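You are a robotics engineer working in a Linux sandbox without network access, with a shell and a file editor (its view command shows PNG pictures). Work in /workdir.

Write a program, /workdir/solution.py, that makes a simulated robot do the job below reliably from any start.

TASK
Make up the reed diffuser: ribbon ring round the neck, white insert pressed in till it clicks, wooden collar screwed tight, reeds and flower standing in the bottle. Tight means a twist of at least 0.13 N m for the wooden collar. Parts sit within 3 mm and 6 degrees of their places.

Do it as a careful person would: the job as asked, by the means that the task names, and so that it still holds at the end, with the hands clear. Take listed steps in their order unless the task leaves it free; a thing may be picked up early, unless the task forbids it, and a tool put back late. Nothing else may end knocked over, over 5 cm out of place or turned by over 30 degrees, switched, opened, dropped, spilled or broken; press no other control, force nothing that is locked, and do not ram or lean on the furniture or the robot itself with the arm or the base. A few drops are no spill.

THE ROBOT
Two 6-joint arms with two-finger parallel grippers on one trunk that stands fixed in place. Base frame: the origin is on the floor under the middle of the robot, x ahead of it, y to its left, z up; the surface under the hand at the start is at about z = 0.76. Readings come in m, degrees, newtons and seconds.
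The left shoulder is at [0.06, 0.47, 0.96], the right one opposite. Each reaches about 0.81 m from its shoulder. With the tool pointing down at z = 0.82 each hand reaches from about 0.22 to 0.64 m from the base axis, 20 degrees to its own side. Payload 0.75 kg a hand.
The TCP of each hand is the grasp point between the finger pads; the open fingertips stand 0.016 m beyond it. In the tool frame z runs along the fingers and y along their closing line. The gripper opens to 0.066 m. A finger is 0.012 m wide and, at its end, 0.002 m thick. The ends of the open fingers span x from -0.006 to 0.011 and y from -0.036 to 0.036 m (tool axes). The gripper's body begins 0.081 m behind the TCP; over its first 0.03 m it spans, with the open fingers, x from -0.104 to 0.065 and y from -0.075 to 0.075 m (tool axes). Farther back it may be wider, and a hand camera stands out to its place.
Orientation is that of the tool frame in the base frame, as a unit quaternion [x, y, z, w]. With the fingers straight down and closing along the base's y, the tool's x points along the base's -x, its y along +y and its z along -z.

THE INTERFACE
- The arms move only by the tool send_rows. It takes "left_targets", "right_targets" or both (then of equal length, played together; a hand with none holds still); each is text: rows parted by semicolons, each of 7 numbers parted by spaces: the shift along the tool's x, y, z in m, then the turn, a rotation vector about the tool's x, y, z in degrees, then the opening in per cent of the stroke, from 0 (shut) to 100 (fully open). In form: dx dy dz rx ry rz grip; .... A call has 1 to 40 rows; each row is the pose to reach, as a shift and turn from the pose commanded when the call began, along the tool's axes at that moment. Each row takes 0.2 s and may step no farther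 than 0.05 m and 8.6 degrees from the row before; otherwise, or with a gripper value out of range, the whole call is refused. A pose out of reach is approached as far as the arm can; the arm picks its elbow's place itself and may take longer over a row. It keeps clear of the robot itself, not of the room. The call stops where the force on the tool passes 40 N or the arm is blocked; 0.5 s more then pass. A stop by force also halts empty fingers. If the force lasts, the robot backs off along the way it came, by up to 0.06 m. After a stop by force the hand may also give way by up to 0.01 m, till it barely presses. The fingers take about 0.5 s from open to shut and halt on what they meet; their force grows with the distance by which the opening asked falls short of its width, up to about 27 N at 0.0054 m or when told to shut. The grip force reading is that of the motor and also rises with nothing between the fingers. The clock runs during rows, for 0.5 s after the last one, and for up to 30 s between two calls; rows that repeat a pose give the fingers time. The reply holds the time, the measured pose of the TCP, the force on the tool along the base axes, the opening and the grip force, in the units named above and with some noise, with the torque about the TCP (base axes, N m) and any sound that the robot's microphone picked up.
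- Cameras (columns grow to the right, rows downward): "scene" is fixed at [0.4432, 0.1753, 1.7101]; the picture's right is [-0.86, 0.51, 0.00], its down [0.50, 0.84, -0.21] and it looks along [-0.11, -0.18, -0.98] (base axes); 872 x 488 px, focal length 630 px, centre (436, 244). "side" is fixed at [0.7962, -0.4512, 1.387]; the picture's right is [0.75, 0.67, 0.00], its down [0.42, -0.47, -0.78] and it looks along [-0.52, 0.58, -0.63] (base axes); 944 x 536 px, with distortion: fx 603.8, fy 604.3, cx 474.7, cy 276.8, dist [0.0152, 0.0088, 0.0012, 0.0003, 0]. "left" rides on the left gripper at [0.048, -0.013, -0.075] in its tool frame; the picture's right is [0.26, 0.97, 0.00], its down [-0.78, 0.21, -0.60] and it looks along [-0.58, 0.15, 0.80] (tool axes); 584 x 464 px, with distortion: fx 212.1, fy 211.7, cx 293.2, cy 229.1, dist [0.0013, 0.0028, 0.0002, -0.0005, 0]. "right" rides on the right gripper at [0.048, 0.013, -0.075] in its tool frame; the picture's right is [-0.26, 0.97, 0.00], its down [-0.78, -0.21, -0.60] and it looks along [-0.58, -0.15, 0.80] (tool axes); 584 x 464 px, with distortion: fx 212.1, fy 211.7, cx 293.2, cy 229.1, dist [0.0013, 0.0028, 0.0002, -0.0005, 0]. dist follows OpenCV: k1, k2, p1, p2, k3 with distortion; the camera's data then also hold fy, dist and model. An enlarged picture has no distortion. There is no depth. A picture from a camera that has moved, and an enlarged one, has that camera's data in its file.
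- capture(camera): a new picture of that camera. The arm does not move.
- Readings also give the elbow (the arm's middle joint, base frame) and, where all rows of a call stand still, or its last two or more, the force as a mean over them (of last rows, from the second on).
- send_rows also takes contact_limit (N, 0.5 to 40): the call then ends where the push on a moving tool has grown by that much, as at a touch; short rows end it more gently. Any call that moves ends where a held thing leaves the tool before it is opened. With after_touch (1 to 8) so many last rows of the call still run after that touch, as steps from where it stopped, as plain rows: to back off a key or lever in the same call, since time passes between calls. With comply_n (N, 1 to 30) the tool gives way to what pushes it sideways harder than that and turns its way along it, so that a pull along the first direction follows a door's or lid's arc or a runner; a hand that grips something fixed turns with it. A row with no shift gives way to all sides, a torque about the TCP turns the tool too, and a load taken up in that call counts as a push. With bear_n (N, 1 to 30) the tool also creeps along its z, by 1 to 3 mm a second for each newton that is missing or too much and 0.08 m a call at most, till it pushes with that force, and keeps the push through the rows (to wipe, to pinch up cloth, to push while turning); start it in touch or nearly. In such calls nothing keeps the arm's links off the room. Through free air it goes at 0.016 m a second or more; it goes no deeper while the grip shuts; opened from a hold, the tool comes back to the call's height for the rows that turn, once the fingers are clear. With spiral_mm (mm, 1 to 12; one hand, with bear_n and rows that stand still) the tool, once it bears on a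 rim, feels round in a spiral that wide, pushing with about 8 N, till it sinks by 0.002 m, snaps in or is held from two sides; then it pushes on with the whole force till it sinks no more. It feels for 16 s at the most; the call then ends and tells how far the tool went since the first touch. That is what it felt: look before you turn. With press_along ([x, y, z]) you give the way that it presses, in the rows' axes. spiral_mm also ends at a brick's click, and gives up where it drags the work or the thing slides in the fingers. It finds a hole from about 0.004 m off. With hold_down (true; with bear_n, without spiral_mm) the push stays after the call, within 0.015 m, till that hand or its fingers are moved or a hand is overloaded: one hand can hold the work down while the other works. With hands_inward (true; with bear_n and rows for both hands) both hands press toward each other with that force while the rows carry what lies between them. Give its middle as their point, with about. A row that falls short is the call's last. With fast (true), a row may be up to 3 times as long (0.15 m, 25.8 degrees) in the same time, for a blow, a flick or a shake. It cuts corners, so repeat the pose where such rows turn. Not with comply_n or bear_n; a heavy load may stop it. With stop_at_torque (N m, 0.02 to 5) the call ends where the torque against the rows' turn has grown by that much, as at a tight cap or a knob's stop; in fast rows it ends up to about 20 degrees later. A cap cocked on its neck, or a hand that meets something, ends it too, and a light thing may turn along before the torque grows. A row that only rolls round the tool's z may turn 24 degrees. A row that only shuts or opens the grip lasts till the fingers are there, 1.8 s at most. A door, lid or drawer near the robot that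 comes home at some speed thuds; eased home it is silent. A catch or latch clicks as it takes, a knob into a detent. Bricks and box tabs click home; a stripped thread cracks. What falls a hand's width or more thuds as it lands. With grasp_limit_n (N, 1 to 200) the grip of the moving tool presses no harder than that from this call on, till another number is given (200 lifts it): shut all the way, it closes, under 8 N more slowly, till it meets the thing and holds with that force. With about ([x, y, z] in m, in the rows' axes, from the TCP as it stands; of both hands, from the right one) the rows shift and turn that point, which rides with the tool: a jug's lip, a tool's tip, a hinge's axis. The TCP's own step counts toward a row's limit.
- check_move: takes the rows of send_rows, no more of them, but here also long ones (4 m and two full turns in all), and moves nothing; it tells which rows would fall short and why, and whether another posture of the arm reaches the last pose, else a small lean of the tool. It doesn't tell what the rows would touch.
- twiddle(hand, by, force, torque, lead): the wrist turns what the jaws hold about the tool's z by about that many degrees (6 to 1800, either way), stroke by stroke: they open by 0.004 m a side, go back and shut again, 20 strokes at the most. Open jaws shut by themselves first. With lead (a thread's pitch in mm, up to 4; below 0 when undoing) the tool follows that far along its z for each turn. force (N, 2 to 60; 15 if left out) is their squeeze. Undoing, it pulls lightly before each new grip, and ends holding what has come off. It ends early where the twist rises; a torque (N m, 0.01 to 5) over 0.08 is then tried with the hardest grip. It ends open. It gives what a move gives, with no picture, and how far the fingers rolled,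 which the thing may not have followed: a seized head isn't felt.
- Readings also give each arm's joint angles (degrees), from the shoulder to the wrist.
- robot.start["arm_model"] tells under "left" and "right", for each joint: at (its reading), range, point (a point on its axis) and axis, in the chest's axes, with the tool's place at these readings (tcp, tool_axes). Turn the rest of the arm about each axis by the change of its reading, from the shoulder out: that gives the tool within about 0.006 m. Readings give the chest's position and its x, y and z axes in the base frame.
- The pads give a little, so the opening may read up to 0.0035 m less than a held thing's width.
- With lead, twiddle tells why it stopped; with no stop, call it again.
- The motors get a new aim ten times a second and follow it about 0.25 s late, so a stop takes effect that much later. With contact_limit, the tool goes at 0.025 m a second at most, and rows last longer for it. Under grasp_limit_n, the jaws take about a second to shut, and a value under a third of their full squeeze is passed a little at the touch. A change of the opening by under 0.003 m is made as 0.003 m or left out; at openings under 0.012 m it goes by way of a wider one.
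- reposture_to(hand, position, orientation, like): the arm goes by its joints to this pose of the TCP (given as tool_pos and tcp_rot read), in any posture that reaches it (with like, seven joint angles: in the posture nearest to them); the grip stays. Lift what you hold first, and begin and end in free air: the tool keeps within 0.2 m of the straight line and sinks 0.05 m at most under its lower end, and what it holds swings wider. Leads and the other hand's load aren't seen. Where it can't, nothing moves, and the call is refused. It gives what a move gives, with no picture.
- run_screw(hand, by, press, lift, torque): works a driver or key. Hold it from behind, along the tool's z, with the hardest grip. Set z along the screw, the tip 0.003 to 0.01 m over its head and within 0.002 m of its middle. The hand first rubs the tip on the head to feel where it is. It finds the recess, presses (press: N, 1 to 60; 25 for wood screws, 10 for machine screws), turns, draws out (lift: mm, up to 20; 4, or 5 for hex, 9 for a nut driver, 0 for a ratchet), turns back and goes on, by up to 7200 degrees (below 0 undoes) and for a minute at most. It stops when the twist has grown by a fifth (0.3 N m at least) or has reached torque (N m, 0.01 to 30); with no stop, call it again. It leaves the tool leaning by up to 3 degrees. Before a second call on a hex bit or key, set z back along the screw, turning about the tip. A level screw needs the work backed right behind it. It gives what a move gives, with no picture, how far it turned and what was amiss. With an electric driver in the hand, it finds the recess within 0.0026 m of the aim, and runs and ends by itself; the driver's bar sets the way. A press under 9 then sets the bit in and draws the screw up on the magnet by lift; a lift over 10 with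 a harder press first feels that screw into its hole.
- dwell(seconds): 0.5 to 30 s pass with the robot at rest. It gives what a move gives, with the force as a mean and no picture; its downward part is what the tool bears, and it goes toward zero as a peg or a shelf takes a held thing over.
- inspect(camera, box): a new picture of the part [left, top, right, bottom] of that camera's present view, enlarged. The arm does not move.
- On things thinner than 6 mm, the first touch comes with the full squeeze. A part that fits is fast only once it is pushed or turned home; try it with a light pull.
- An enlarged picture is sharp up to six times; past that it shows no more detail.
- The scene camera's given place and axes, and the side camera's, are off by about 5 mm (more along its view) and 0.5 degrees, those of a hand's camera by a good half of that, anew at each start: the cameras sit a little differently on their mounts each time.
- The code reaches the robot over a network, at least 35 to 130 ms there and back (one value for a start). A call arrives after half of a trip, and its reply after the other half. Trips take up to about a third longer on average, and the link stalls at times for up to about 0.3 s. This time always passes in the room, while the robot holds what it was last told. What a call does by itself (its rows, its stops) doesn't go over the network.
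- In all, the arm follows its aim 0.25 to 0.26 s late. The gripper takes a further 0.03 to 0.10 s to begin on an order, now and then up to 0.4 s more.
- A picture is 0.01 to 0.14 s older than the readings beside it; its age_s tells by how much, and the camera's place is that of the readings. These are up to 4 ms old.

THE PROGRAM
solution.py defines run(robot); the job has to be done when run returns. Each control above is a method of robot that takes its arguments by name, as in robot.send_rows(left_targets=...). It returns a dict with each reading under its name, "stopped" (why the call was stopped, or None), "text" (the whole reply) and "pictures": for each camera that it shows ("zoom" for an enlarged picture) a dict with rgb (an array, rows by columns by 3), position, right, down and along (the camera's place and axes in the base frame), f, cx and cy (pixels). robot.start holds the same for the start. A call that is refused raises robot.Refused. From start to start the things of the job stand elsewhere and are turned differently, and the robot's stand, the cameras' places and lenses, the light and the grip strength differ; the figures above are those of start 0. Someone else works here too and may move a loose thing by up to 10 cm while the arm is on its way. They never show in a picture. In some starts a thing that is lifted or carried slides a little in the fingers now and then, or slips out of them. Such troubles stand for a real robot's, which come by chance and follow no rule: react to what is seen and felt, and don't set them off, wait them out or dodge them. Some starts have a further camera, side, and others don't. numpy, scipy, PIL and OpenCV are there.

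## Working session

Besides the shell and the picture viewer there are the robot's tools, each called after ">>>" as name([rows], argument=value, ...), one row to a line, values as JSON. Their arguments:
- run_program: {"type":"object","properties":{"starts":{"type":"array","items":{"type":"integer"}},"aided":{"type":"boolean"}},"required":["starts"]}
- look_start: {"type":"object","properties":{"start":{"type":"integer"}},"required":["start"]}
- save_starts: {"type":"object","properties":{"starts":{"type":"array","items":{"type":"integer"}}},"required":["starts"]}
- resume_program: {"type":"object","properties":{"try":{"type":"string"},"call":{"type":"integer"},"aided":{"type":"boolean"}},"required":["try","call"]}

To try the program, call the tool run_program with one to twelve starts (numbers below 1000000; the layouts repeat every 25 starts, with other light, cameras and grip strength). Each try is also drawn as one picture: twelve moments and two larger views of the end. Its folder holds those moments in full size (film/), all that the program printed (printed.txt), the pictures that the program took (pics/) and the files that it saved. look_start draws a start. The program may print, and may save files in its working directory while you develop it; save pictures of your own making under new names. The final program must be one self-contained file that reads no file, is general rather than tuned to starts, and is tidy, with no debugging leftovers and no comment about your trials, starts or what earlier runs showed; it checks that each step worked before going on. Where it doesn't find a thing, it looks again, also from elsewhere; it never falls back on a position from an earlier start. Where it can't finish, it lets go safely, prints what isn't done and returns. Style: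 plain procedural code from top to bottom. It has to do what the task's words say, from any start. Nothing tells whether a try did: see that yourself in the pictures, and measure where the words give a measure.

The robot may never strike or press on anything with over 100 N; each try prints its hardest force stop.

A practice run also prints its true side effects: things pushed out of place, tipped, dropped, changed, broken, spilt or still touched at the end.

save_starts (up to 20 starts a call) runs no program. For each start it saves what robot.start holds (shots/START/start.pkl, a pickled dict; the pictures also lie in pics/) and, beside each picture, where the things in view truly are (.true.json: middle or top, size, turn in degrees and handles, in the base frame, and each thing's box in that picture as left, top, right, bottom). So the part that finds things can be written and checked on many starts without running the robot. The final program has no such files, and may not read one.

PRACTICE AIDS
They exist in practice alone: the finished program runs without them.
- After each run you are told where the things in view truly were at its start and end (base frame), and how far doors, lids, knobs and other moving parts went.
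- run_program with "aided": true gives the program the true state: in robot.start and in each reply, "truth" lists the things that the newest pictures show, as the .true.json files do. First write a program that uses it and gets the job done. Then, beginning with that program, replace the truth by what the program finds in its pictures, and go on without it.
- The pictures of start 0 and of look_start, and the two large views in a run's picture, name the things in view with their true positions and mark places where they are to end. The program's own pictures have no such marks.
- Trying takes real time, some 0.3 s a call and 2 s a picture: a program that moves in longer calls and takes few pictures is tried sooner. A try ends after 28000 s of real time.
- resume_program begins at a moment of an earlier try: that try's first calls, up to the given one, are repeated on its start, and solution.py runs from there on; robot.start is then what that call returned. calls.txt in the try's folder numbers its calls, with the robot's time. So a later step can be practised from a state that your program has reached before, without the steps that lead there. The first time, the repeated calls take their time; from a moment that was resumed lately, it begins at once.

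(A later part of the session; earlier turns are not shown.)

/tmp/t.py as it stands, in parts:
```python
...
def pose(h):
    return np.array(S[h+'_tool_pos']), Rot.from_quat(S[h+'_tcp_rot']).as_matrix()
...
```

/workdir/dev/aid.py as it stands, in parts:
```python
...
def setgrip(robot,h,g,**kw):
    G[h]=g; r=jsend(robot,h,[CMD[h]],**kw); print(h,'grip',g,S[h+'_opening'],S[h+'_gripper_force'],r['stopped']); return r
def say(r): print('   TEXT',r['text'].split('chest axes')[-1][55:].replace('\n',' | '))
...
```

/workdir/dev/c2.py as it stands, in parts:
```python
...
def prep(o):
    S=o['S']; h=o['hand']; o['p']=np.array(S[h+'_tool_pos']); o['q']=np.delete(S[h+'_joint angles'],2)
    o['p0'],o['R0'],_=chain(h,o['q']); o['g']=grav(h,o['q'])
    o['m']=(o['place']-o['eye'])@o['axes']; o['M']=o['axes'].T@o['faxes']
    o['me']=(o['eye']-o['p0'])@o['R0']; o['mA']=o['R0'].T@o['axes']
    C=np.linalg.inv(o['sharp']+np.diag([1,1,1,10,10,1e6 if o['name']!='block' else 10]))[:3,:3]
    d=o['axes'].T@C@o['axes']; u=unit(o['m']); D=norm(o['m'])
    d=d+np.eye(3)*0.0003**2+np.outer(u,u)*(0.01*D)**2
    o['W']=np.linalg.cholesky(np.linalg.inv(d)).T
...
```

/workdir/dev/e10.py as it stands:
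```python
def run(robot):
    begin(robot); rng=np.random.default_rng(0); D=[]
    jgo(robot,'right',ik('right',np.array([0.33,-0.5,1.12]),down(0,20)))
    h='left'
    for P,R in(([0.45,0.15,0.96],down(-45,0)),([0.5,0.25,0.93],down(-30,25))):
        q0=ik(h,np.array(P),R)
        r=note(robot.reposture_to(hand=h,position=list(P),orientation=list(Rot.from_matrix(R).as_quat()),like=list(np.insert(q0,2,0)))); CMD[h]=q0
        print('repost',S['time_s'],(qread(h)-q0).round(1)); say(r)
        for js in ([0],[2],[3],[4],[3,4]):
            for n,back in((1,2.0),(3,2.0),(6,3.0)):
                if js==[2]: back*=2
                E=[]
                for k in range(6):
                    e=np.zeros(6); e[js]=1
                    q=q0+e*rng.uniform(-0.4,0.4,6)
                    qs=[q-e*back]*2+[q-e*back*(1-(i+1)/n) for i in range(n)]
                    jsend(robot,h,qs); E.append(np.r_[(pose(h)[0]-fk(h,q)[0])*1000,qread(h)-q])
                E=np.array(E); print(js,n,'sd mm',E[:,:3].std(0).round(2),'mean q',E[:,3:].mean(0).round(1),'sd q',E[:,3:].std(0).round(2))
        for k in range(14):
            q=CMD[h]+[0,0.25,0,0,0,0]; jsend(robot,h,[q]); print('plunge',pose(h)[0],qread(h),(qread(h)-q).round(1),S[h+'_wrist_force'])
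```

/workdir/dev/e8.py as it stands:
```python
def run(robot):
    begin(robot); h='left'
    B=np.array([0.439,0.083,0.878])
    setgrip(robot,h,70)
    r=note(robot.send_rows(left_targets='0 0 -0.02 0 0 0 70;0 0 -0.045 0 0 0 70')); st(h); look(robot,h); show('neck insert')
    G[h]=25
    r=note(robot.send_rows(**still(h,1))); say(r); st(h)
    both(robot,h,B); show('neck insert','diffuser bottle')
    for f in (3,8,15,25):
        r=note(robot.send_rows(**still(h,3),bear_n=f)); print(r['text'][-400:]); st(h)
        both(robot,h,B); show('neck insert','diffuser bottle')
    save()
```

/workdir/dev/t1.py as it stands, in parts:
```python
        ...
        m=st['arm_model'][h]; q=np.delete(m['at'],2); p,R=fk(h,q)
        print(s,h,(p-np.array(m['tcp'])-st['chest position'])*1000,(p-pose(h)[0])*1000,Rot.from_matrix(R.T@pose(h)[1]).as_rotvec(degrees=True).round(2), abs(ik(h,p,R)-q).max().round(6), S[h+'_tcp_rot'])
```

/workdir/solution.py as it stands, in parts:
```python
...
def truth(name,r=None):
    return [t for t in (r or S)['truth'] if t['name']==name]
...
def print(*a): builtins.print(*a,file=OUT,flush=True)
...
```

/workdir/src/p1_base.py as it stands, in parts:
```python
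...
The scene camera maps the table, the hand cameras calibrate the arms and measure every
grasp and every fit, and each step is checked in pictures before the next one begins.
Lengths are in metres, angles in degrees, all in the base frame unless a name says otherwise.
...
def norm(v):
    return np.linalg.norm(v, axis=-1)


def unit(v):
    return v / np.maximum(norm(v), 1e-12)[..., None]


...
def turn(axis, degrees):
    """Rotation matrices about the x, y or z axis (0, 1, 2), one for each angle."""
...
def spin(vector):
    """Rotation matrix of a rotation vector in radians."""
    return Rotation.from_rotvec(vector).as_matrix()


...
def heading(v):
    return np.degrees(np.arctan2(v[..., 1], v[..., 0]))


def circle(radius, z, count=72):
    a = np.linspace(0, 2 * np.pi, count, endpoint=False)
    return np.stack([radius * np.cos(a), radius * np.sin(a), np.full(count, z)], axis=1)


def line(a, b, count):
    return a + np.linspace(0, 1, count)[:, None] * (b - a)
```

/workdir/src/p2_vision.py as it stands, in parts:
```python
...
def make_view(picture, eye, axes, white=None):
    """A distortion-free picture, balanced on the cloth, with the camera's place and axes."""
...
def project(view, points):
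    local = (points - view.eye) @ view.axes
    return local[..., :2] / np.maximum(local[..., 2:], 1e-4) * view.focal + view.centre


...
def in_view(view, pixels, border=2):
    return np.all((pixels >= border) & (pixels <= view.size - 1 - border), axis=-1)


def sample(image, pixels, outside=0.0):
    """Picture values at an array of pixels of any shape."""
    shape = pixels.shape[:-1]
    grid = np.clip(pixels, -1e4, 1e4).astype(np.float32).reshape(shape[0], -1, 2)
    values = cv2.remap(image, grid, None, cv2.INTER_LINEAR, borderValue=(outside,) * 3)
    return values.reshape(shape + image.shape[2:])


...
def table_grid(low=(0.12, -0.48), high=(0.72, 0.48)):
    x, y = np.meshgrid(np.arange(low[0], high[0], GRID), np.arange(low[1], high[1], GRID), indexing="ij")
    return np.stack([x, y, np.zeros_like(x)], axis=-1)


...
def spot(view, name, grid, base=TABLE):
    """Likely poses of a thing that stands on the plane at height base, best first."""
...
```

View /workdir/v/a.png

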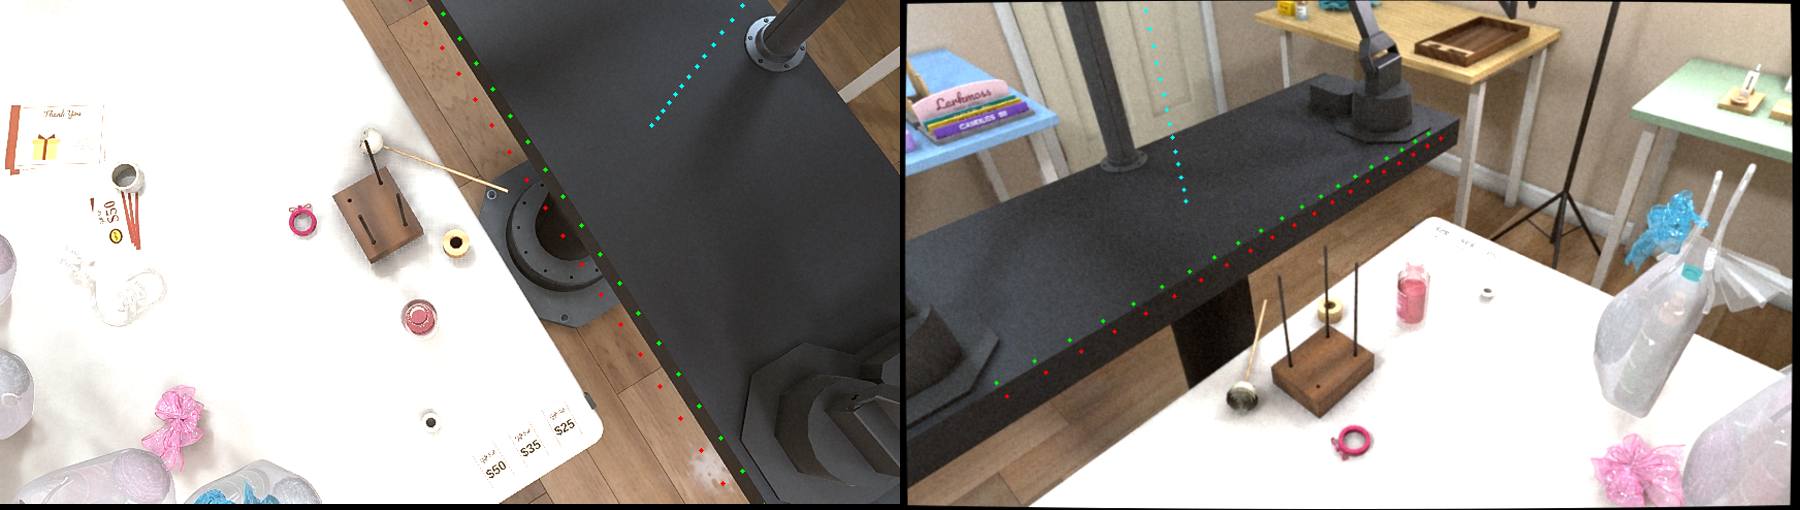

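```bash
cd /workdir && cat > src/p3_arm.py <<'EOF'


# ---------------------------------------------------------------- the arms

UPPER_ARM, FOREARM, HAND = np.array([0.0595, 0, 0.3]), 0.3, 0.1997
STROKE, FINGERTIP = 0.066, 0.016
# The joint ranges in use keep the elbow and the wrist away from their straight positions.
LOWEST, HIGHEST = np.array([-170, -80, 22, -170, 20, -170]), np.array([170, 68, 150, 170, 118, 170])
RAISE = np.array([0, -1.0, 0, 0, 0, 0])
# An arm's errors, by their usual size: joint offsets, lean and shift of its foot, shift and turn of its camera.
ARM_ERRORS = np.array([2.0, 1.2, 1.2, 3.0, 2.0, 2.5] + [0.008] * 2 + [0.003] * 3 + [0.0025] * 3 + [0.005] * 3)
NO_ERRORS = 0 * ARM_ERRORS


def make_arm(start, side):
    sign = 1 if side == "right" else -1
    arm = Record(side=side, mirror=np.array([sign, 1, 1, sign, 1, sign]), errors=NO_ERRORS.copy(),
                 shoulder=np.array([0.06, -0.47 * sign, 0.96]), grip=100.0, load=None, adrift=True)
    take_readings(arm, start)
    eye, axes = camera_frame(start["pictures"][side])
    arm.mount = (eye - arm.read_place) @ arm.read_axes, arm.read_axes.T @ axes
    arm.aim = arm.joints
    return arm


def camera_frame(picture):
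    axes = np.stack([picture["right"], picture["down"], picture["along"]], axis=1)
    return np.asarray(picture["position"]), Rotation.from_matrix(axes).as_matrix()


def take_readings(arm, reply):
    arm.joints = np.delete(reply[arm.side + "_joint angles"], 2)
    arm.read_place = np.array(reply[arm.side + "_tool_pos"])
    arm.read_axes = Rotation.from_quat(reply[arm.side + "_tcp_rot"]).as_matrix()
    arm.opening = reply[arm.side + "_opening"]
    arm.force = np.array(reply[arm.side + "_wrist_force"])


def links(arm, joints, errors=None):
    """Elbow, wrist, TCP and tool axes for joint readings, with the arm's known errors."""
    errors = arm.errors if errors is None else errors
    q = np.moveaxis((joints + errors[:6]) * arm.mirror, -1, 0)
    foot = spin([errors[6], errors[7], 0]) @ turn(2, q[0])
    fore = foot @ turn(1, q[1] + q[2])
    axes = fore @ turn(2, q[3]) @ turn(1, q[4]) @ turn(2, q[5])
    elbow = arm.shoulder + errors[8:11] + foot @ turn(1, q[1]) @ UPPER_ARM
    wrist = elbow + FOREARM * fore[..., 2]
    return elbow, wrist, wrist + HAND * axes[..., 2], axes


def joints_for(arm, place, axes):
    """Joint readings that put the tool truly at these poses; nan where they are out of reach."""
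    lean = spin([arm.errors[6], arm.errors[7], 0])
    wrist = (place - HAND * axes[..., 2] - arm.shoulder - arm.errors[8:11]) @ lean
    upper, crook = norm(UPPER_ARM), np.degrees(np.arctan2(UPPER_ARM[0], UPPER_ARM[2]))
    cosine = (norm(wrist) ** 2 - upper ** 2 - FOREARM ** 2) / (2 * upper * FOREARM)
    bend = np.arccos(np.where(np.abs(cosine) < 1, cosine, np.nan))
    rise = np.arctan2(norm(wrist[..., :2]), wrist[..., 2]) - np.arctan2(FOREARM * np.sin(bend), upper + FOREARM * cosine)
    q0, q1, q2 = heading(wrist), np.degrees(rise) - crook, np.degrees(bend) + crook
    m = np.swapaxes(lean @ turn(2, q0) @ turn(1, q1 + q2), -1, -2) @ axes
    hand = np.degrees([np.arctan2(m[..., 1, 2], m[..., 0, 2]), np.arccos(np.clip(m[..., 2, 2], -1, 1)),
                       np.arctan2(m[..., 2, 1], -m[..., 2, 0])])
    return np.stack([q0, q1, q2, *hand], axis=-1) * arm.mirror - arm.errors[:6]


def range_left(joints):
    """Degrees to the nearest end of a joint's range; below 0 where a posture can't be taken."""
    return np.nan_to_num(np.minimum(joints - LOWEST, HIGHEST - joints).min(axis=-1), nan=-99)


def tool_axes(bearing, lean, roll=0.0):
    """Tool axes with the fingers down, then leaning toward a bearing; at roll 0 the camera trails."""
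    return turn(2, bearing) @ turn(1, 180 - np.asarray(lean, float)) @ turn(2, roll)


def true_frame(arm, joints, place, axes, errors):
    """Where a frame that rides on the tool truly is, when it reads as place and axes."""
    read_place, read_axes = links(arm, joints, NO_ERRORS)[2:]
    true_place, true_axes = links(arm, joints, errors)[2:]
    change = true_axes @ np.swapaxes(read_axes, -1, -2)
    return true_place + (change @ (place - read_place)[..., None])[..., 0], change @ axes


def tool_pose(arm):
    return true_frame(arm, arm.joints, arm.read_place, arm.read_axes, arm.errors)


def camera_on_tool(arm, place, axes, errors):
    return place + axes @ (arm.mount[0] + errors[11:14]), axes @ spin(errors[14:17]) @ arm.mount[1]


def exact_joints(arm):
    """The joint readings, refined by the finer reading of the tool's pose."""
    joints = joints_for(arm, *tool_pose(arm))
    return joints if np.all(np.abs(joints - arm.joints) < 1) else arm.joints


def carried(arm, pose=None):
    """The thing in a hand, in the base frame."""
    place, axes = pose or tool_pose(arm)
    return Record(name=arm.load.name, place=place + axes @ arm.load.place, axes=axes @ arm.load.axes)


def hold(arm, thing):
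    place, axes = tool_pose(arm)
    arm.load = Record(name=thing.name, place=(thing.place - place) @ axes, axes=axes.T @ thing.axes)


# ---------------------------------------------------------------- moving

def note_reply(cell, arm, reply, moved_aim=False):
    """Take a reply's readings. Stops and self-guided calls leave the commanded pose unknown."""
    for each in cell.arms:
        take_readings(each, reply)
    if reply["stopped"] or moved_aim:
        arm.aim, arm.adrift = arm.joints, True
    dbg_reply(cell, arm, reply)  #DBG
    return reply


def send(cell, arm, path, **options):
    """Play a list of joint postures, one for each row."""
    for first in range(0, len(path), 40):
        part = np.array(path[first:first + 40], float)
        origin, frame = links(arm, arm.aim, NO_ERRORS)[2:]
        places, axes = links(arm, part, NO_ERRORS)[2:]
        rows = np.c_[(places - origin) @ frame, Rotation.from_matrix(frame.T @ axes).as_rotvec(degrees=True),
                     np.full(len(part), arm.grip)]
        text = ";".join(" ".join(f"{value:.6f}" for value in row) for row in rows)
        reply = cell.robot.send_rows(**{arm.side + "_targets": text}, **options)
        arm.aim = part[-1]
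        if note_reply(cell, arm, reply, "bear_n" in options)["stopped"]:
            break
    return reply


def paced(arm, corners, pace=1.0):
    """Rows along a joint path that ease in and out at each corner."""
    rows = []
    for a, b in zip(corners, corners[1:]):
        fine = line(a, b, 60)
        places, axes = links(arm, fine, NO_ERRORS)[2:]
        turns = np.degrees(Rotation.from_matrix(np.swapaxes(axes[:-1], 1, 2) @ axes[1:]).magnitude())
        effort = np.max([norm(np.diff(places, axis=0)) / 0.042, turns / 8, np.abs(np.diff(fine, axis=0)).max(1) / 10], 0)
        effort = np.r_[0, np.cumsum(effort + 1e-9)] / pace
        speeds = np.array([0.4])
        while speeds.sum() < effort[-1]:
            count = np.arange(1, len(speeds) + 2)
            speeds = np.minimum(1, 0.4 * np.minimum(count, count[::-1]))
        shares = np.interp(np.cumsum(speeds) / speeds.sum() * effort[-1], effort, np.linspace(0, 1, 60))
        rows += [a + share * (b - a) for share in shares]
    return rows


def follow(cell, arm, path, **options):
    reply = send(cell, arm, path, **options)
    if reply["stopped"]:
        raise RuntimeError(f"the {arm.side} hand was {reply['stopped']}")


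def shift_joints(cell, arm, change, pace=0.6):
    follow(cell, arm, paced(arm, [arm.aim, arm.aim + change], pace))


def straight(arm, shift, step):
    """The rows that shift the commanded pose along a straight line, as far as it is in reach."""
    place, axes = links(arm, arm.aim)[2:]
    path = joints_for(arm, line(place, place + shift, int(norm(shift) / step) + 2)[1:], axes)
    return path[np.cumprod(range_left(path) > -4, dtype=bool)]


def slide(cell, arm, shift, step=0.012):
    path = straight(arm, shift, step)
    if len(path):
        follow(cell, arm, path)


def anchor(cell, arm):
    """Give the arm an absolute command in free air, so that its commanded pose is known again."""
    place, axes = links(arm, arm.aim, NO_ERRORS)[2:]
    try:
        reply = cell.robot.reposture_to(hand=arm.side, position=place.tolist(), like=np.insert(arm.aim, 2, 0).tolist(),
                                        orientation=Rotation.from_matrix(axes).as_quat().tolist())
    except cell.robot.Refused:
        return
    arm.adrift = False
    note_reply(cell, arm, reply)


def set_grip(cell, arm, width, force=200):
    arm.grip = float(np.clip(100 * width / STROKE, 0, 100))
    send(cell, arm, [arm.aim], grasp_limit_n=force)


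def landing(arm, joints, point, height):
    """The posture in which the shoulder alone has brought a point of the tool to a height."""
    for _ in range(4):
        places, axes = links(arm, np.array([joints, joints + RAISE]))[2:]
        here, above = (places + axes @ point)[:, 2]
        joints = joints + RAISE * (height - here) / (above - here)
    return joints


def point_at(arm, joints, point):
    place, axes = links(arm, joints)[2:]
    return place + axes @ point


def stroke(cell, arm, change, moving):
    """Correct some joints by backing them off and bringing them in from the same side as always.

    Friction makes small moves erratic, but a stroke of a few degrees always ends equally short.
    """
    back = np.array([2.0, 2.5, 3.5, 2.0, 2.0, 2.0]) * moving
    heights = links(arm, arm.aim + np.eye(6))[2][:, 2] - links(arm, arm.aim)[2][2]
    back *= np.where(heights > 0.0005, 1, -1)
    goal = arm.aim + change
    out = paced(arm, [arm.aim, goal + back], 2.0 if np.abs(change).max() < 1 and moving[1] == 0 else 1.0)
    follow(cell, arm, out + out[-1:] + ([goal + back / 2] if moving[:3].any() else []) + [goal])


def line_up(cell, arm, point, place, axes, tolerance, skew=1.5):
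    """Set the joints so that lowering the shoulder alone brings the tool to axes and its point to place."""
    goal = joints_for(arm, place - axes @ point, axes)
    if range_left(goal) < -6:
        raise RuntimeError(f"the {arm.side} hand can't reach far enough")
    for attempt in range(14):
        joints = landing(arm, exact_joints(arm), point, place[2])
        miss = place - point_at(arm, joints, point)
        twist = np.degrees(Rotation.from_matrix(axes @ links(arm, joints)[3].T).as_rotvec())
        askew = norm(twist * [1, 1, 0.3]) > skew * (1 + attempt / 10)
        dbg("   line_up", np.round(miss * 1000, 1), np.round(twist, 1))  #DBG
        if norm(miss) < tolerance * (1 + attempt / 20) and not askew:
            return attempt
        if askew or norm(miss) > 0.004:
            moving = np.array([1, 0, 1, 1, 1, 1])
            stroke(cell, arm, (goal - joints) * moving, moving)
        else:
            used = np.eye(6)[[1, 3, 4]]
            slopes = point_at(arm, joints + used, point) - point_at(arm, joints, point)
            change = np.linalg.solve(slopes @ slopes.T + 1e-7 * np.eye(3), slopes @ miss) @ used
            moving = np.array([0, 0, 0, 1, 1, 0]) * (np.abs(change) > 0.3 * np.abs(change[3:5]).max())
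            stroke(cell, arm, change * moving, moving)
    raise RuntimeError(f"the {arm.side} hand doesn't settle")


def lower(cell, arm, point, height, slack=0.0015, most=0.012):
    """Lower a point of the tool to a height with the shoulder alone, which keeps it on a true arc.

    Gives up, and returns False, once the command lies by most beyond where the tool has got to.
    """
    lag = point_at(arm, exact_joints(arm), point)[2] - point_at(arm, arm.aim, point)[2]
    for _ in range(25):
        joints = exact_joints(arm)
        here = point_at(arm, joints, point)[2]
        if here < height + slack:
            return True
        if here - point_at(arm, arm.aim, point)[2] > max(lag, 0.003) + most:
            break
        drop = max(here - height - 0.006, min(0.7 * (here - height), 0.004), 0.0015)
        shift_joints(cell, arm, landing(arm, joints, point, here - drop) - joints, 0.4)
    return False
EOF
cat > src/p4_plan.py <<'EOF'


# ---------------------------------------------------------------- keeping clear

# Everything is modelled as beads: rows of x, y, z and radius.
BENCH_FRONT, BENCH_TOP = 0.185, 0.84


def beads(points, radius):
    points = np.atleast_2d(points)
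    return np.c_[points, np.broadcast_to(radius, len(points))]


def box_beads(low, high, radius):
    inset = 0.75 * radius
    spans = [np.linspace(a + inset, b - inset, int((b - a - 2 * inset) / (1.4 * radius)) + 2) for a, b in zip(low, high)]
    return beads(np.stack(np.meshgrid(*spans), axis=-1).reshape(-1, 3), radius)


def placed(shape, place, axes):
    return np.c_[place + shape[:, :3] @ axes.T, shape[:, 3]]


GRIPPER_BODY = np.vstack([
    box_beads([-0.035, -0.075, -0.125], [0.035, 0.075, -0.081], 0.018),
    box_beads([-0.104, -0.024, -0.150], [-0.040, 0.024, -0.081], 0.018),
    beads([0.05, -0.011, -0.085], 0.022), beads([0.05, 0.011, -0.085], 0.022),
    beads(line(-0.145 * Z, -0.205 * Z, 3), 0.042)])
# A finger's sections along the tool's z: z, least and most x, thickness.
FINGER = [(0.0135, -0.006, 0.006, 0.004), (0.008, -0.007, 0.008, 0.006), (0.001, -0.009, 0.011, 0.009),
          (-0.009, -0.013, 0.015, 0.014), (-0.022, -0.018, 0.020, 0.020), (-0.040, -0.025, 0.027, 0.028),
          (-0.064, -0.028, 0.030, 0.032)]
SHAPES = {
    "ring": np.vstack([beads(circle(0.017, 0.0045, 14), 0.005), beads(line(np.array([-0.016, -0.025, 0.005]), np.array([0.016, -0.025, 0.005]), 5), 0.007)]),
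    "insert": np.vstack([beads(circle(0.008, 0.008, 8), 0.006), beads(circle(0.006, 0.005, 6), 0.006)]),
    "collar": np.vstack([beads(circle(0.013, z, 10), 0.008) for z in (0.006, 0.018)]),
    "bottle": np.vstack([beads(line(0.018 * Z, 0.076 * Z, 6), 0.0255), beads(line(0.095 * Z, 0.110 * Z, 3), 0.015)]),
    "block": box_beads(-BLOCK / 2 * [1, 1, 0], BLOCK * [0.5, 0.5, 1], 0.015),
    "reed": beads(line(0 * Z, REED * Z, 22), 0.003),
    "flower": np.vstack([beads(line(0 * Z, STEM * Z, 22), 0.003), beads((STEM + HEAD / 2) * Z, 0.022)]),
    "bag": beads(line(0.07 * Z, 0.27 * Z, 6), 0.075),
}


def finger_beads(opening):
    return np.array([(x, side * (opening + thick) / 2, z, thick / 2) for z, least, most, thick in FINGER for side in (-1, 1)
                     for x in np.linspace(least + thick / 2, most - thick / 2, 3)])


def hand_beads(opening, load=None):
    shape = [finger_beads(opening), GRIPPER_BODY]
    if load is not None:
        shape.append(placed(SHAPES[load.name], load.place, load.axes))
    return np.vstack(shape)


def arm_beads(arm, joints, hand):
    """Bead centres of the whole arm for a batch of postures, and their radii."""
    elbow, wrist, place, axes = links(arm, joints)
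    shares = np.linspace(0, 1, 7)[:, None]
    centres = np.concatenate([place[:, None] + hand[:, :3] @ np.swapaxes(axes, 1, 2),
                              wrist[:, None] + shares * (elbow - wrist)[:, None],
                              elbow[:, None] + shares[1:4] * (arm.shoulder - elbow)[:, None]], axis=1)
    return centres, np.r_[hand[:, 3], np.full(10, 0.045)]


def arm_now(arm, joints=None):
    joints = arm.joints if joints is None else joints
    centres, radii = arm_beads(arm, joints[None], hand_beads(arm.opening, arm.load))
    return np.c_[centres[0], radii]


def other_arm(cell, arm):
    return cell.arms[arm is cell.arms[0]]


def thing_beads(things):
    return np.vstack([placed(SHAPES[thing.name], thing.place, thing.axes) for thing in things] + [beads(-Z, 0)])


def obstacles(cell, arm, but=(), other=True):
    """The beads of all things that an arm has to keep clear of, with the other arm's if asked."""
    shapes = [thing_beads([thing for key, thing in cell.things.items() if key not in but])]
    return np.vstack(shapes + ([arm_now(other_arm(cell, arm))] if other else []))


def clearance(arm, joints, hand, avoid, spare=0.0):
    """The least gap between the arm and the room for each posture; the fingers may be spare nearer the table."""
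    gaps = np.full(len(joints), -1.0)
    usable = np.flatnonzero(range_left(joints) > -8)
    for first in range(0, len(usable), 60):
        batch = usable[first:first + 60]
        centres, radii = arm_beads(arm, joints[batch], hand)
        flat, others = (centres.reshape(-1, 3) - arm.shoulder).astype(np.float32), (avoid[:, :3] - arm.shoulder).astype(np.float32)
        squares = np.sum(flat ** 2, axis=1)[:, None] + np.sum(others ** 2, axis=1) - 2 * flat @ others.T
        things = (np.sqrt(np.abs(squares)) - avoid[:, 3].astype(np.float32)).min(axis=1).reshape(len(batch), -1)
        table = centres[..., 2] - TABLE + spare * np.r_[hand[:, 2] > -0.03, np.zeros(10)]
        bench = np.maximum(centres[..., 0] - BENCH_FRONT, centres[..., 2] - BENCH_TOP)
        gaps[batch] = (np.minimum(np.minimum(things, table), bench) - radii).min(axis=1)
    return gaps


def path_is_clear(arm, corners, hand, avoid, margin, end_gaps):
    """Whether a joint path keeps the margin, or nearly the gaps that its ends have."""
    path = np.vstack([line(a, b, int(np.abs(b - a).max() / 2) + 2) for a, b in zip(corners, corners[1:])])
    along = np.r_[0, np.cumsum(norm(np.diff(links(arm, path)[2], axis=0)))]
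    needed = np.minimum(margin, np.minimum(end_gaps[0] + 0.15 * along, end_gaps[1] + 0.15 * (along[-1] - along))) - 0.003
    return all(np.all(clearance(arm, path[k::4], hand, avoid) >= needed[k::4]) for k in (2, 0, 1, 3))


def travel(cell, arm, goal, margin=0.03, pace=1.0, but=()):
    """Move to a posture along a clear path: straight in the joints if it can be, else by raised corners."""
    hand, avoid = hand_beads(arm.opening, arm.load), obstacles(cell, arm, but)
    end_gaps = clearance(arm, np.array([arm.aim, goal]), hand, avoid)
    if arm.adrift and end_gaps[0] > 0.025:
        anchor(cell, arm)
    ends = np.array([arm.aim, goal])
    for attempt in range(150):
        corners = ends
        if attempt:
            size = min(6 + 1.5 * attempt, 60)
            change = size * (RAISE * cell.random.uniform(0, 1, (2, 1)) + cell.random.normal(0, min(0.03 * attempt, 0.4), (2, 6)))
            corners = np.insert(ends, 1, np.clip(ends + change, LOWEST, HIGHEST), axis=0)
        if path_is_clear(arm, corners, hand, avoid, margin * (1 - attempt / 400), end_gaps):
            for index in (2, 1)[:len(corners) - 2]:
                shorter = np.delete(corners, index, axis=0)
                if path_is_clear(arm, shorter, hand, avoid, margin, end_gaps):
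                    corners = shorter
            dbg("   travel", arm.side, attempt, len(corners), np.round(goal), np.round(end_gaps, 3))  #DBG
            return follow(cell, arm, paced(arm, corners, pace))
    raise RuntimeError(f"the {arm.side} arm finds no clear path")


def rest_posture(arm):
    return joints_for(arm, np.array([0.33, 1.06 * arm.shoulder[1], 1.12]), tool_axes(0, 20))


def park(cell, arm):
    if np.abs(arm.aim - rest_posture(arm)).max() > 8:
        travel(cell, arm, rest_posture(arm))
EOF
```

```text
(no output)
```

```bash
cd /workdir && cat > src/p5_map.py <<'EOF'


# ---------------------------------------------------------------- looking, and calibrating by what is seen

SCENE_ERRORS = np.array([0.005, 0.005, 0.008, 0.008, 0.008, 0.008])
GOOD_MATCH = {"ring": 0.6, "insert": 0.75, "collar": 0.7, "bottle": 0.5, "block": 0.45}
LANDMARKS = ("ring", "insert", "collar", "bottle")


def scene_pose(cell, errors):
    eye, axes = camera_frame(cell.robot.start["pictures"]["scene"])
    return eye + errors[:3], spin(errors[3:]) @ axes


def lens(cell, arm, pose=None):
    """The geometry of a hand's camera, or with no arm the scene camera's, without a picture."""
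    picture = cell.robot.start["pictures"][arm.side if arm else "scene"]
    eye, axes = camera_on_tool(arm, *(pose or tool_pose(arm)), arm.errors) if arm else scene_pose(cell, cell.scene_errors)
    return Record(eye=eye, axes=axes, focal=np.full(2, picture["f"]), centre=np.array([picture["cx"], picture["cy"]]),
                  size=np.array(picture["rgb"].shape[1::-1]))


def look(cell, arm=None, points=None, spare=0.0):
    """A view from a hand's camera or the scene camera, enlarged to show some points if they are given."""
    camera, wide = arm.side if arm else "scene", lens(cell, arm)
    box = None
    if points is not None:
        points = np.atleast_2d(points)
        pixels = np.clip(project(wide, points), 0, wide.size)
        half = np.ptp(pixels, axis=0) / 2 + spare * wide.focal / norm(points - wide.eye).min()
        half = wide.size * np.clip(np.max(half / wide.size), 1 / 12, 0.5)
        middle = np.clip((pixels.min(axis=0) + pixels.max(axis=0)) / 2, half, wide.size - half)
        box = [int(round(value)) for value in np.r_[middle - half, middle + half]] if half[0] < 0.45 * wide.size[0] else None
    if box:
        picture = cell.robot.inspect(camera=camera, box=box)["pictures"]["zoom"]
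    else:
        picture = cell.robot.capture(camera=camera)["pictures"][camera]
    if arm:
        eye, axes = camera_frame(picture)
        arm.read_axes = axes @ arm.mount[1].T
        arm.read_place = eye - arm.read_axes @ arm.mount[0]
        wide = lens(cell, arm)
    view = make_view(picture, wide.eye, wide.axes)
    view.arm = arm
    view.screens = np.vstack([placed(finger_beads(each.opening), *tool_pose(each)) if each is arm else arm_now(each)
                              for each in cell.arms])
    dbg_look(cell, view)  #DBG
    return view


def behind(eye, points, screens):
    """Whether beads lie between the eye and each point."""
    sight, centres = points - eye, screens[:, :3] - eye
    along = unit(sight) @ centres.T
    hit = (norm(centres) ** 2 - along ** 2 < screens[:, 3] ** 2) & (along > 0) & (along < norm(sight)[:, None] + 0.002)
    return hit.any(axis=1)


def refit(cell, view, thing, screens=(), **options):
    """Fit a thing in a view, leaving out what the arms and the given things hide."""
    screens = np.vstack([view.screens, thing_beads(screens)])
    found = fit(view, thing, hidden=lambda points: behind(view.eye, points, screens), **options)
    found.good = found.match >= GOOD_MATCH[thing.name] and found.count >= 25
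    dbg_fit(cell, view, found)  #DBG
    return found


def others_than(cell, name):
    held = [carried(arm) for arm in cell.arms if arm.load is not None]
    return [thing for thing in list(cell.things.values()) + held if thing.name not in (name, "bag", "reed", "flower")]


def locate(cell, view, name, near, radius, lean=1.0):
    """A thing's pose on the table within radius of a place, or None."""
    size = radius + (0.09 if name == "block" else 0.045)
    screens = others_than(cell, name) if lean < 2 else ()
    for guess in spot(view, name, table_grid(near[:2] - size, near[:2] + size)):
        if np.abs(guess.place - near)[:2].max() < radius:
            found = refit(cell, view, guess, screens, reach=0.006, lean=lean)
            if found.count:
                found = refit(cell, view, Record(name=name, place=found.place, axes=turn(2, heading(found.axes[:, 0]))),
                              screens, reach=0.0025, lean=lean)
            if found.good and abs(found.place[2] - TABLE) < 0.02 + 0.1 * norm(found.place - view.eye):
                return found
    return None


def on_table(view, found):
    """A fitted thing, set upright and slid along its line of sight to stand on the table."""
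    middle = 0.5 * (BLOCK[2] if found.name == "block" else STACK[found.name][-1][2])
    sight = found.place + middle * found.axes[:, 2] - view.eye
    place = view.eye + sight * (TABLE + middle - view.eye[2]) / sight[2] - middle * Z
    return Record(name=found.name, place=place, axes=turn(2, heading(found.axes[:, 0])))


def add_sighting(cell, view, found, thing):
    """Keep where a camera saw the middle of a thing, for the calibration."""
    middle = 0.5 * STACK[thing.name][-1][2]
    local = (found.place + middle * found.axes[:, 2] - view.eye) @ view.axes
    pixel = norm(local) / view.focal[0]
    deep = norm(local) * (0.004 + 0.6 * pixel / (2 * STACK[thing.name][0][0]))
    spread = np.eye(3) * (0.0005 ** 2 + (0.4 * pixel) ** 2) + np.outer(unit(local), unit(local)) * deep ** 2
    arm = view.arm
    cell.sightings.append(Record(arm=arm, thing=thing, middle=middle, local=local,
                                 weight=np.linalg.cholesky(np.linalg.inv(spread * (4 if thing.name == "bottle" else 1))).T,
                                 reading=(arm.joints, arm.read_place, arm.read_axes) if arm else None))


def calibrate(cell):
    """Find the errors of the arms and cameras, and the places of things, that agree best with all sightings."""
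    things = list({id(seen.thing): seen.thing for seen in cell.sightings}.values())
    spreads = np.r_[ARM_ERRORS, ARM_ERRORS, SCENE_ERRORS]
    groups = []
    for index, arm in enumerate(cell.arms + [None]):
        own = [seen for seen in cell.sightings if seen.arm is arm]
        if own:
            groups.append(Record(
                arm=arm, errors=slice(index * len(ARM_ERRORS), (index + 1) * len(ARM_ERRORS)),
                which=[[id(thing) for thing in things].index(id(seen.thing)) for seen in own],
                height=np.array([seen.thing.place[2] + seen.middle for seen in own]),
                local=np.array([seen.local for seen in own]), weight=np.array([seen.weight for seen in own]),
                reading=[np.array(part) for part in zip(*[seen.reading for seen in own])] if arm else None))

    def misfit(values):
        errors, places = values[:len(spreads)] * spreads, values[len(spreads):].reshape(-1, 2) * 0.01
        parts = [values[:len(spreads)]]
        for group in groups:
            own = errors[group.errors]
            eye, axes = camera_on_tool(group.arm, *true_frame(group.arm, *group.reading, own), own) if group.arm \
                else scene_pose(cell, own)
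            local = ((np.c_[places[group.which], group.height] - eye)[:, None] @ axes)[:, 0]
            off = (group.weight @ (local - group.local)[..., None])[..., 0]
            size = np.maximum(norm(off), 1e-6)[:, None]
            parts.append((off / size * np.sqrt(np.log1p((size / softness) ** 2)) * softness).ravel())
        return np.concatenate(parts)

    values = np.r_[np.r_[cell.arms[0].errors, cell.arms[1].errors, cell.scene_errors] / spreads,
                   np.ravel([thing.place[:2] for thing in things]) / 0.01]
    for softness in (12, 2.5):
        values = least_squares(misfit, values, max_nfev=12).x
    errors = values[:len(spreads)] * spreads
    cell.arms[0].errors, cell.arms[1].errors, cell.scene_errors = np.split(errors, [len(ARM_ERRORS), 2 * len(ARM_ERRORS)])
    for thing, place in zip(things, values[len(spreads):].reshape(-1, 2) * 0.01):
        thing.place = np.r_[place, thing.place[2]]
    dbg_calibration(cell, misfit(values)[len(spreads):].reshape(-1, 3))  #DBG


def set_thing(cell, thing):
    """Put a thing on the map. A block comes with a reed in every hole that may still hold one."""
    cell.things[thing.name] = thing
    if thing.name == "block":
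        for index in cell.full_holes:
            cell.things[index] = Record(name="reed", place=thing.place + thing.axes @ REED_HOLES[index] + 0.004 * Z, axes=np.eye(3))


def note_bag(cell, view):
    """The gift bag is the one tall thing near the work; its teal bow gives it away."""
    pixels = project(view, cell.bag_grid)
    rgb = sample(view.image, pixels)
    cell.bag_votes += [(rgb[..., 2] > 1.5 * rgb[..., 0] + 0.08) & (rgb[..., 1] > 1.3 * rgb[..., 0]), in_view(view, pixels)]
    score = cv2.blur(cell.bag_votes[0] / (cell.bag_votes[1] + 0.5), (7, 7))
    if score.max() > 0.2:
        place = cell.bag_grid.reshape(-1, 3)[np.argmax(score)]
        cell.things["bag"] = Record(name="bag", place=np.array([place[0] + 0.03, place[1], TABLE]), axes=np.eye(3))


def survey(cell, names):
    """Look for things from the scene camera and map them; gives the names of those that it doesn't find."""
    view, missing = look(cell), []
    for name in names:
        known = cell.things.pop(name, None)
        found = None
        for guess in spot(view, name, table_grid()):
            close = look(cell, None, guess.place + [0 * Z, 0.1 * Z * (name == "bottle")], 0.09 if name == "block" else 0.05)
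            found = locate(cell, close, name, guess.place, 0.012, lean=2.0)
            if found:
                break
        if found:
            thing = on_table(close, found)
            if known and name in LANDMARKS and norm(thing.place - known.place) < 0.004:
                thing = known
            elif name in LANDMARKS:
                add_sighting(cell, close, found, thing)
            set_thing(cell, thing)
        else:
            missing.append(name)
    return missing


def viewpoints(cell, arm, targets, count):
    """Postures high over the table, as unlike each other as can be, from which a hand's camera sees the targets."""
    random, tries = cell.random, 1500
    place = np.c_[random.uniform(0.2, 0.48, tries), targets[:, 1].mean() + random.uniform(-0.3, 0.3, tries),
                  random.uniform(1.0, 1.14, tries)]
    over = random.random(tries) < 0.4
    axes = tool_axes(heading(place - arm.shoulder) + random.uniform(-45, 45, tries),
                     np.where(over, random.uniform(25, 85, tries), random.uniform(0, 40, tries)),
                     180 * over + random.uniform(-80, 80, tries))
    joints = joints_for(arm, place, axes)
    joints = joints[(range_left(joints) > 4) & (np.abs(joints[:, 3]) < 90)][:400]
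    hand = hand_beads(arm.opening, arm.load)
    centres, _ = arm_beads(arm, joints, hand)
    joints = joints[(clearance(arm, joints, hand, obstacles(cell, arm)) > 0.055) & (centres[..., 0].max(axis=1) < 0.56)]
    seen = []
    for pose in zip(*links(arm, joints)[2:]):
        view = lens(cell, arm, pose)
        free = ~behind(view.eye, targets, placed(finger_beads(arm.opening) + [0, 0, 0, 0.008], *pose))
        seen.append(np.sum(free & in_view(view, project(view, targets), 50) & (ray(view, project(view, targets))[:, 2] < -0.55)))
    joints = joints[np.array(seen) >= min(np.percentile(seen, 70), 3)]
    scale = np.array([2, 2, 2, 1, 1.5, 0.6])
    chosen = [joints[np.argmin(norm((joints - arm.joints) * scale))]]
    while len(chosen) < count:
        chosen.append(joints[np.argmax(norm((joints[:, None] - np.array(chosen)) * scale).min(axis=1))])
    return sorted(chosen, key=lambda posture: posture[5])


def calibrate_arm(cell, arm):
    """Look at the mapped parts from several postures and learn where this arm and its camera truly are."""
    names = [name for name in LANDMARKS if name in cell.things]
    for joints in viewpoints(cell, arm, np.array([cell.things[name].place for name in names]), 7):
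        travel(cell, arm, joints, margin=0.05)
        view = look(cell, arm)
        note_bag(cell, view)
        for name in names:
            thing = cell.things[name]
            if in_view(view, project(view, thing.place), 15):
                found = locate(cell, view, name, thing.place, 0.06, lean=3.0)
                if found:
                    add_sighting(cell, view, found, thing)
        calibrate(cell)
    park(cell, arm)


def make_cell(robot):
    grid = table_grid((0.45, -0.45), (0.85, 0.45))[::6, ::6] + 0.99 * Z
    return Record(robot=robot, arms=[make_arm(robot.start, side) for side in ("left", "right")],
                  random=np.random.default_rng(0), things={}, sightings=[], scene_errors=np.zeros(6),
                  full_holes=list(range(len(REED_HOLES))), bag_grid=grid, bag_votes=np.zeros((2,) + grid.shape[:2]))


def get_ready(cell):
    """Clear the scene camera's view, map the table and calibrate both arms."""
    for arm in cell.arms:
        slide(cell, arm, max(1.12 - arm.read_place[2], 0) * Z, 0.03)
        travel(cell, arm, rest_posture(arm))
    note_bag(cell, look(cell))
    survey(cell, LANDMARKS + ("block",))
    for arm in cell.arms:
        calibrate_arm(cell, arm)
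EOF
sed -i 's|    return place + axes @ (arm.mount\[0\] + errors\[11:14\]), axes @ spin|    return place + axes @ (arm.mount[0] + errors[11:14]), axes @ spin|' src/p3_arm.py
cat > dev/dbg.py <<'EOF'
import pickle as _pk, time as _time
np.set_printoptions(precision=4,suppress=True,linewidth=220)
_OUT=open('out.txt','w'); _VIEWS=[]; _ST=Record(t=0,truth={},calls=0,reeds=[])
_N={'ribbon ring':'ring','neck insert':'insert','wooden collar':'collar','diffuser bottle':'bottle','reed block':'block','wood flower':'flower'}
def dbg(*a): print('%6.1f c%d'%(_ST.t,_ST.calls),*a,file=_OUT,flush=True)
def _truth(r):
    if 'truth' in r:
        reeds=[]
        for t in r['truth']:
            if t['name']=='reed': reeds.append(t)
            if t['name'] in _N: _ST.truth[_N[t['name']]]=t
        if reeds: _ST.reeds=reeds
def dbg_wrap(robot):
    _truth(robot.start)
    def wrap(name):
        f=getattr(robot,name)
        def g(**k):
            r=f(**k); _ST.calls+=1; _truth(r); _ST.t=r.get('time_s',_ST.t); return r
        return g
    return Record(start=robot.start,Refused=robot.Refused,**{n:wrap(n) for n in('send_rows','capture','inspect','reposture_to','twiddle','dwell')})
def dbg_reply(cell,arm,r):
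    extra=[l for l in r['text'].split('\n') if not l.startswith(('left_','right_','chest','right joints','left joints','truth','time_s'))]
    if extra: dbg('   TEXT',arm.side,' | '.join(extra)[:400])
def true_place(name):
    t=_ST.truth.get(name)
    if t is None: return None
    c=np.array(t['centre'],float)
    if name=='ring': c=c+turn(2,t['yaw'])@[0,0.003,0]
    return c-Z*t['size'][2]/2
def dbg_true(*names):
    for n in names:
        if n=='reed': dbg('   TRUE reeds',[(t['centre'],t['tilt']) for t in _ST.reeds])
        elif n in _ST.truth: dbg('   TRUE',n,true_place(n) if n!='flower' else _ST.truth[n]['centre'],'yaw',_ST.truth[n]['yaw'],'tilt',_ST.truth[n]['tilt'])
def dbg_look(cell,v):
    v.index=len(_VIEWS); v.fits=[]
    a=v.arm
    _VIEWS.append(dict(t=_ST.t,call=_ST.calls,image=np.round(v.image*v.white).astype('u1'),white=v.white,eye=v.eye,axes=v.axes,focal=v.focal,centre=v.centre,size=v.size,screens=v.screens,
        cam=a.side if a else 'scene',tool=tool_pose(a) if a else None,opening=a.opening if a else None,fits=v.fits,truth=dict(_ST.truth),reeds=list(_ST.reeds),things={k:dict(name=t.name,place=t.place,axes=t.axes) for k,t in cell.things.items()}))
def dbg_fit(cell,v,f):
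    v.fits.append({k:x for k,x in vars(f).items() if k in('name','place','axes','match','count','debug','good')})
def dbg_calibration(cell,res):
    e=[(t.place-true_place(k))[:2]*1000 for k,t in cell.things.items() if k in LANDMARKS and true_place(k) is not None]
    dbg('   calib n',len(res),'res',np.percentile(norm(res),[50,90,100]).round(1),'err',np.round(e,1).tolist())
def dbg_state(cell):
    return dict(arms=[vars(a) for a in cell.arms],cell={k:v for k,v in vars(cell).items() if k not in('robot','arms','sightings')})
def dbg_mark(cell,tag):
    r=cell.robot; cell.robot=None
    _pk.dump(cell,open('cell_%s_%d.pkl'%(tag,_ST.calls),'wb')); cell.robot=r; dbg('MARK',tag)
def dbg_end():
    for v in _VIEWS:
        v['image']=cv2.imencode('.png',v['image'],[cv2.IMWRITE_PNG_COMPRESSION,1])[1]
    _pk.dump(_VIEWS,open('views.pkl','wb'))
EOF
sed -i 's/cell.robot.start\["pictures"\]\["scene"\]/cell.cameras["scene"]/; s/cell.robot.start\["pictures"\]\[arm.side if arm else "scene"\]/cell.cameras[arm.side if arm else "scene"]/; s/return Record(robot=robot, arms=/return Record(robot=robot, cameras=robot.start["pictures"], arms=/' src/p5_map.py
cat > dev/x1.py <<'EOF'
def job(cell):
    get_ready(cell)
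    for a in cell.arms: dbg(a.side,a.errors[:6].round(2),np.degrees(a.errors[6:8]).round(2),(a.errors[8:14]*1000).round(1),np.degrees(a.errors[14:]).round(2))
    dbg('scene',cell.scene_errors, cell.things.get('bag'))
    dbg_mark(cell,'ready')
EOF
cat > build.sh <<'EOF'
#!/bin/bash
# build.sh            -> full debug build;  build.sh x1 [cell.pkl] -> experiment dev/x1.py (optionally resumed from a saved cell); build.sh final
cd /workdir
if [ "$1" = final ]; then cat src/p*.py | grep -v '#DBG' > solution.py; exit; fi
cat src/p*.py dev/dbg.py > solution.py
if [ -n "$1" ] && [ "$1" != - ]; then cat dev/$1.py >> solution.py; fi
python - "$2" >> solution.py <<'PY'
import sys,base64,zlib,pickle,re
f=sys.argv[1]
if f:
    c=pickle.load(open(f,'rb'))
    import numpy as np
    for p in c.cameras.values(): p['rgb']=np.zeros_like(p['rgb'])
    print('_CELL=%r'%base64.b64encode(zlib.compress(pickle.dumps(c)))); print('_ST.calls=%s'%re.findall(r'_(\d+)\.pkl',f)[0])
else: print('_CELL=None')
print('''
def run(robot):
    import base64,zlib,traceback
    robot=dbg_wrap(robot)
    if _CELL: cell=_pk.loads(zlib.decompress(base64.b64decode(_CELL))); cell.robot=robot
    else: cell=make_cell(robot)
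    try: job(cell)
    except Exception: dbg(traceback.format_exc()); print(traceback.format_exc()[-300:])
    dbg_end()''')
PY
EOF
chmod +x build.sh; ./build.sh x1 && python -c "import solution" && rm -f out.txt
```

```text
(no output)
```

>>> run_program(starts=[0], aided=true)

```text
start 0: the program ran to its end; ended at 87 s after 43 calls; force stops 0; side effects: none; picture: runs/016_start0/film.png
truly, at the start (base frame, m): diffuser bottle middle [0.439, 0.083, 0.819], turned -46.0 degrees; ribbon ring middle [0.516, -0.139, 0.764], turned -17.0 degrees; reed middle [0.389, -0.047, 0.859], turned -90.0 degrees; reed middle [0.389, -0.123, 0.859], turned -90.0 degrees; reed middle [0.441, -0.047, 0.859], turned -90.0 degrees; wood flower middle [0.302, -0.114, 0.765], turned 39.0 degrees; neck insert middle [0.497, 0.21, 0.766], turned -7.0 degrees; wooden collar middle [0.338, 0.009, 0.772], turned 29.0 degrees; reed block middle [0.415, -0.085, 0.777], turned -90.0 degrees; 25 dollar hang tag middle [0.338, 0.287, 0.76], turned 177.0 degrees; 35 dollar hang tag middle [0.395, 0.287, 0.76], turned 180.0 degrees; 50 dollar hang tag middle [0.452, 0.287, 0.76], turned -177.0 degrees; fern gift bow middle [0.703, 0.191, 0.986], turned -88.0 degrees; fern gift bag front handle middle [0.721, 0.195, 1.003], turned -88.0 degrees; fern gift bag back handle middle [0.767, 0.2, 1.009], turned -90.0 degrees; bottle cap middle [0.744, 0.234, 0.914], turned -83.0 degrees
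truly, at the end (base frame, m): diffuser bottle middle [0.439, 0.083, 0.819], turned -46.0 degrees; ribbon ring middle [0.516, -0.139, 0.764], turned -17.0 degrees; reed middle [0.389, -0.047, 0.859], turned -90.0 degrees; reed middle [0.389, -0.123, 0.859], turned -90.0 degrees; reed middle [0.441, -0.047, 0.859], turned -90.0 degrees; wood flower middle [0.302, -0.114, 0.765], turned 39.0 degrees; neck insert middle [0.497, 0.21, 0.766], turned -7.0 degrees; wooden collar middle [0.338, 0.009, 0.772], turned 29.0 degrees; 25 dollar hang tag middle [0.338, 0.287, 0.76], turned 177.0 degrees; 35 dollar hang tag middle [0.395, 0.287, 0.76], turned 180.0 degrees; 50 dollar hang tag middle [0.452, 0.287, 0.76], turned -177.0 degrees
```

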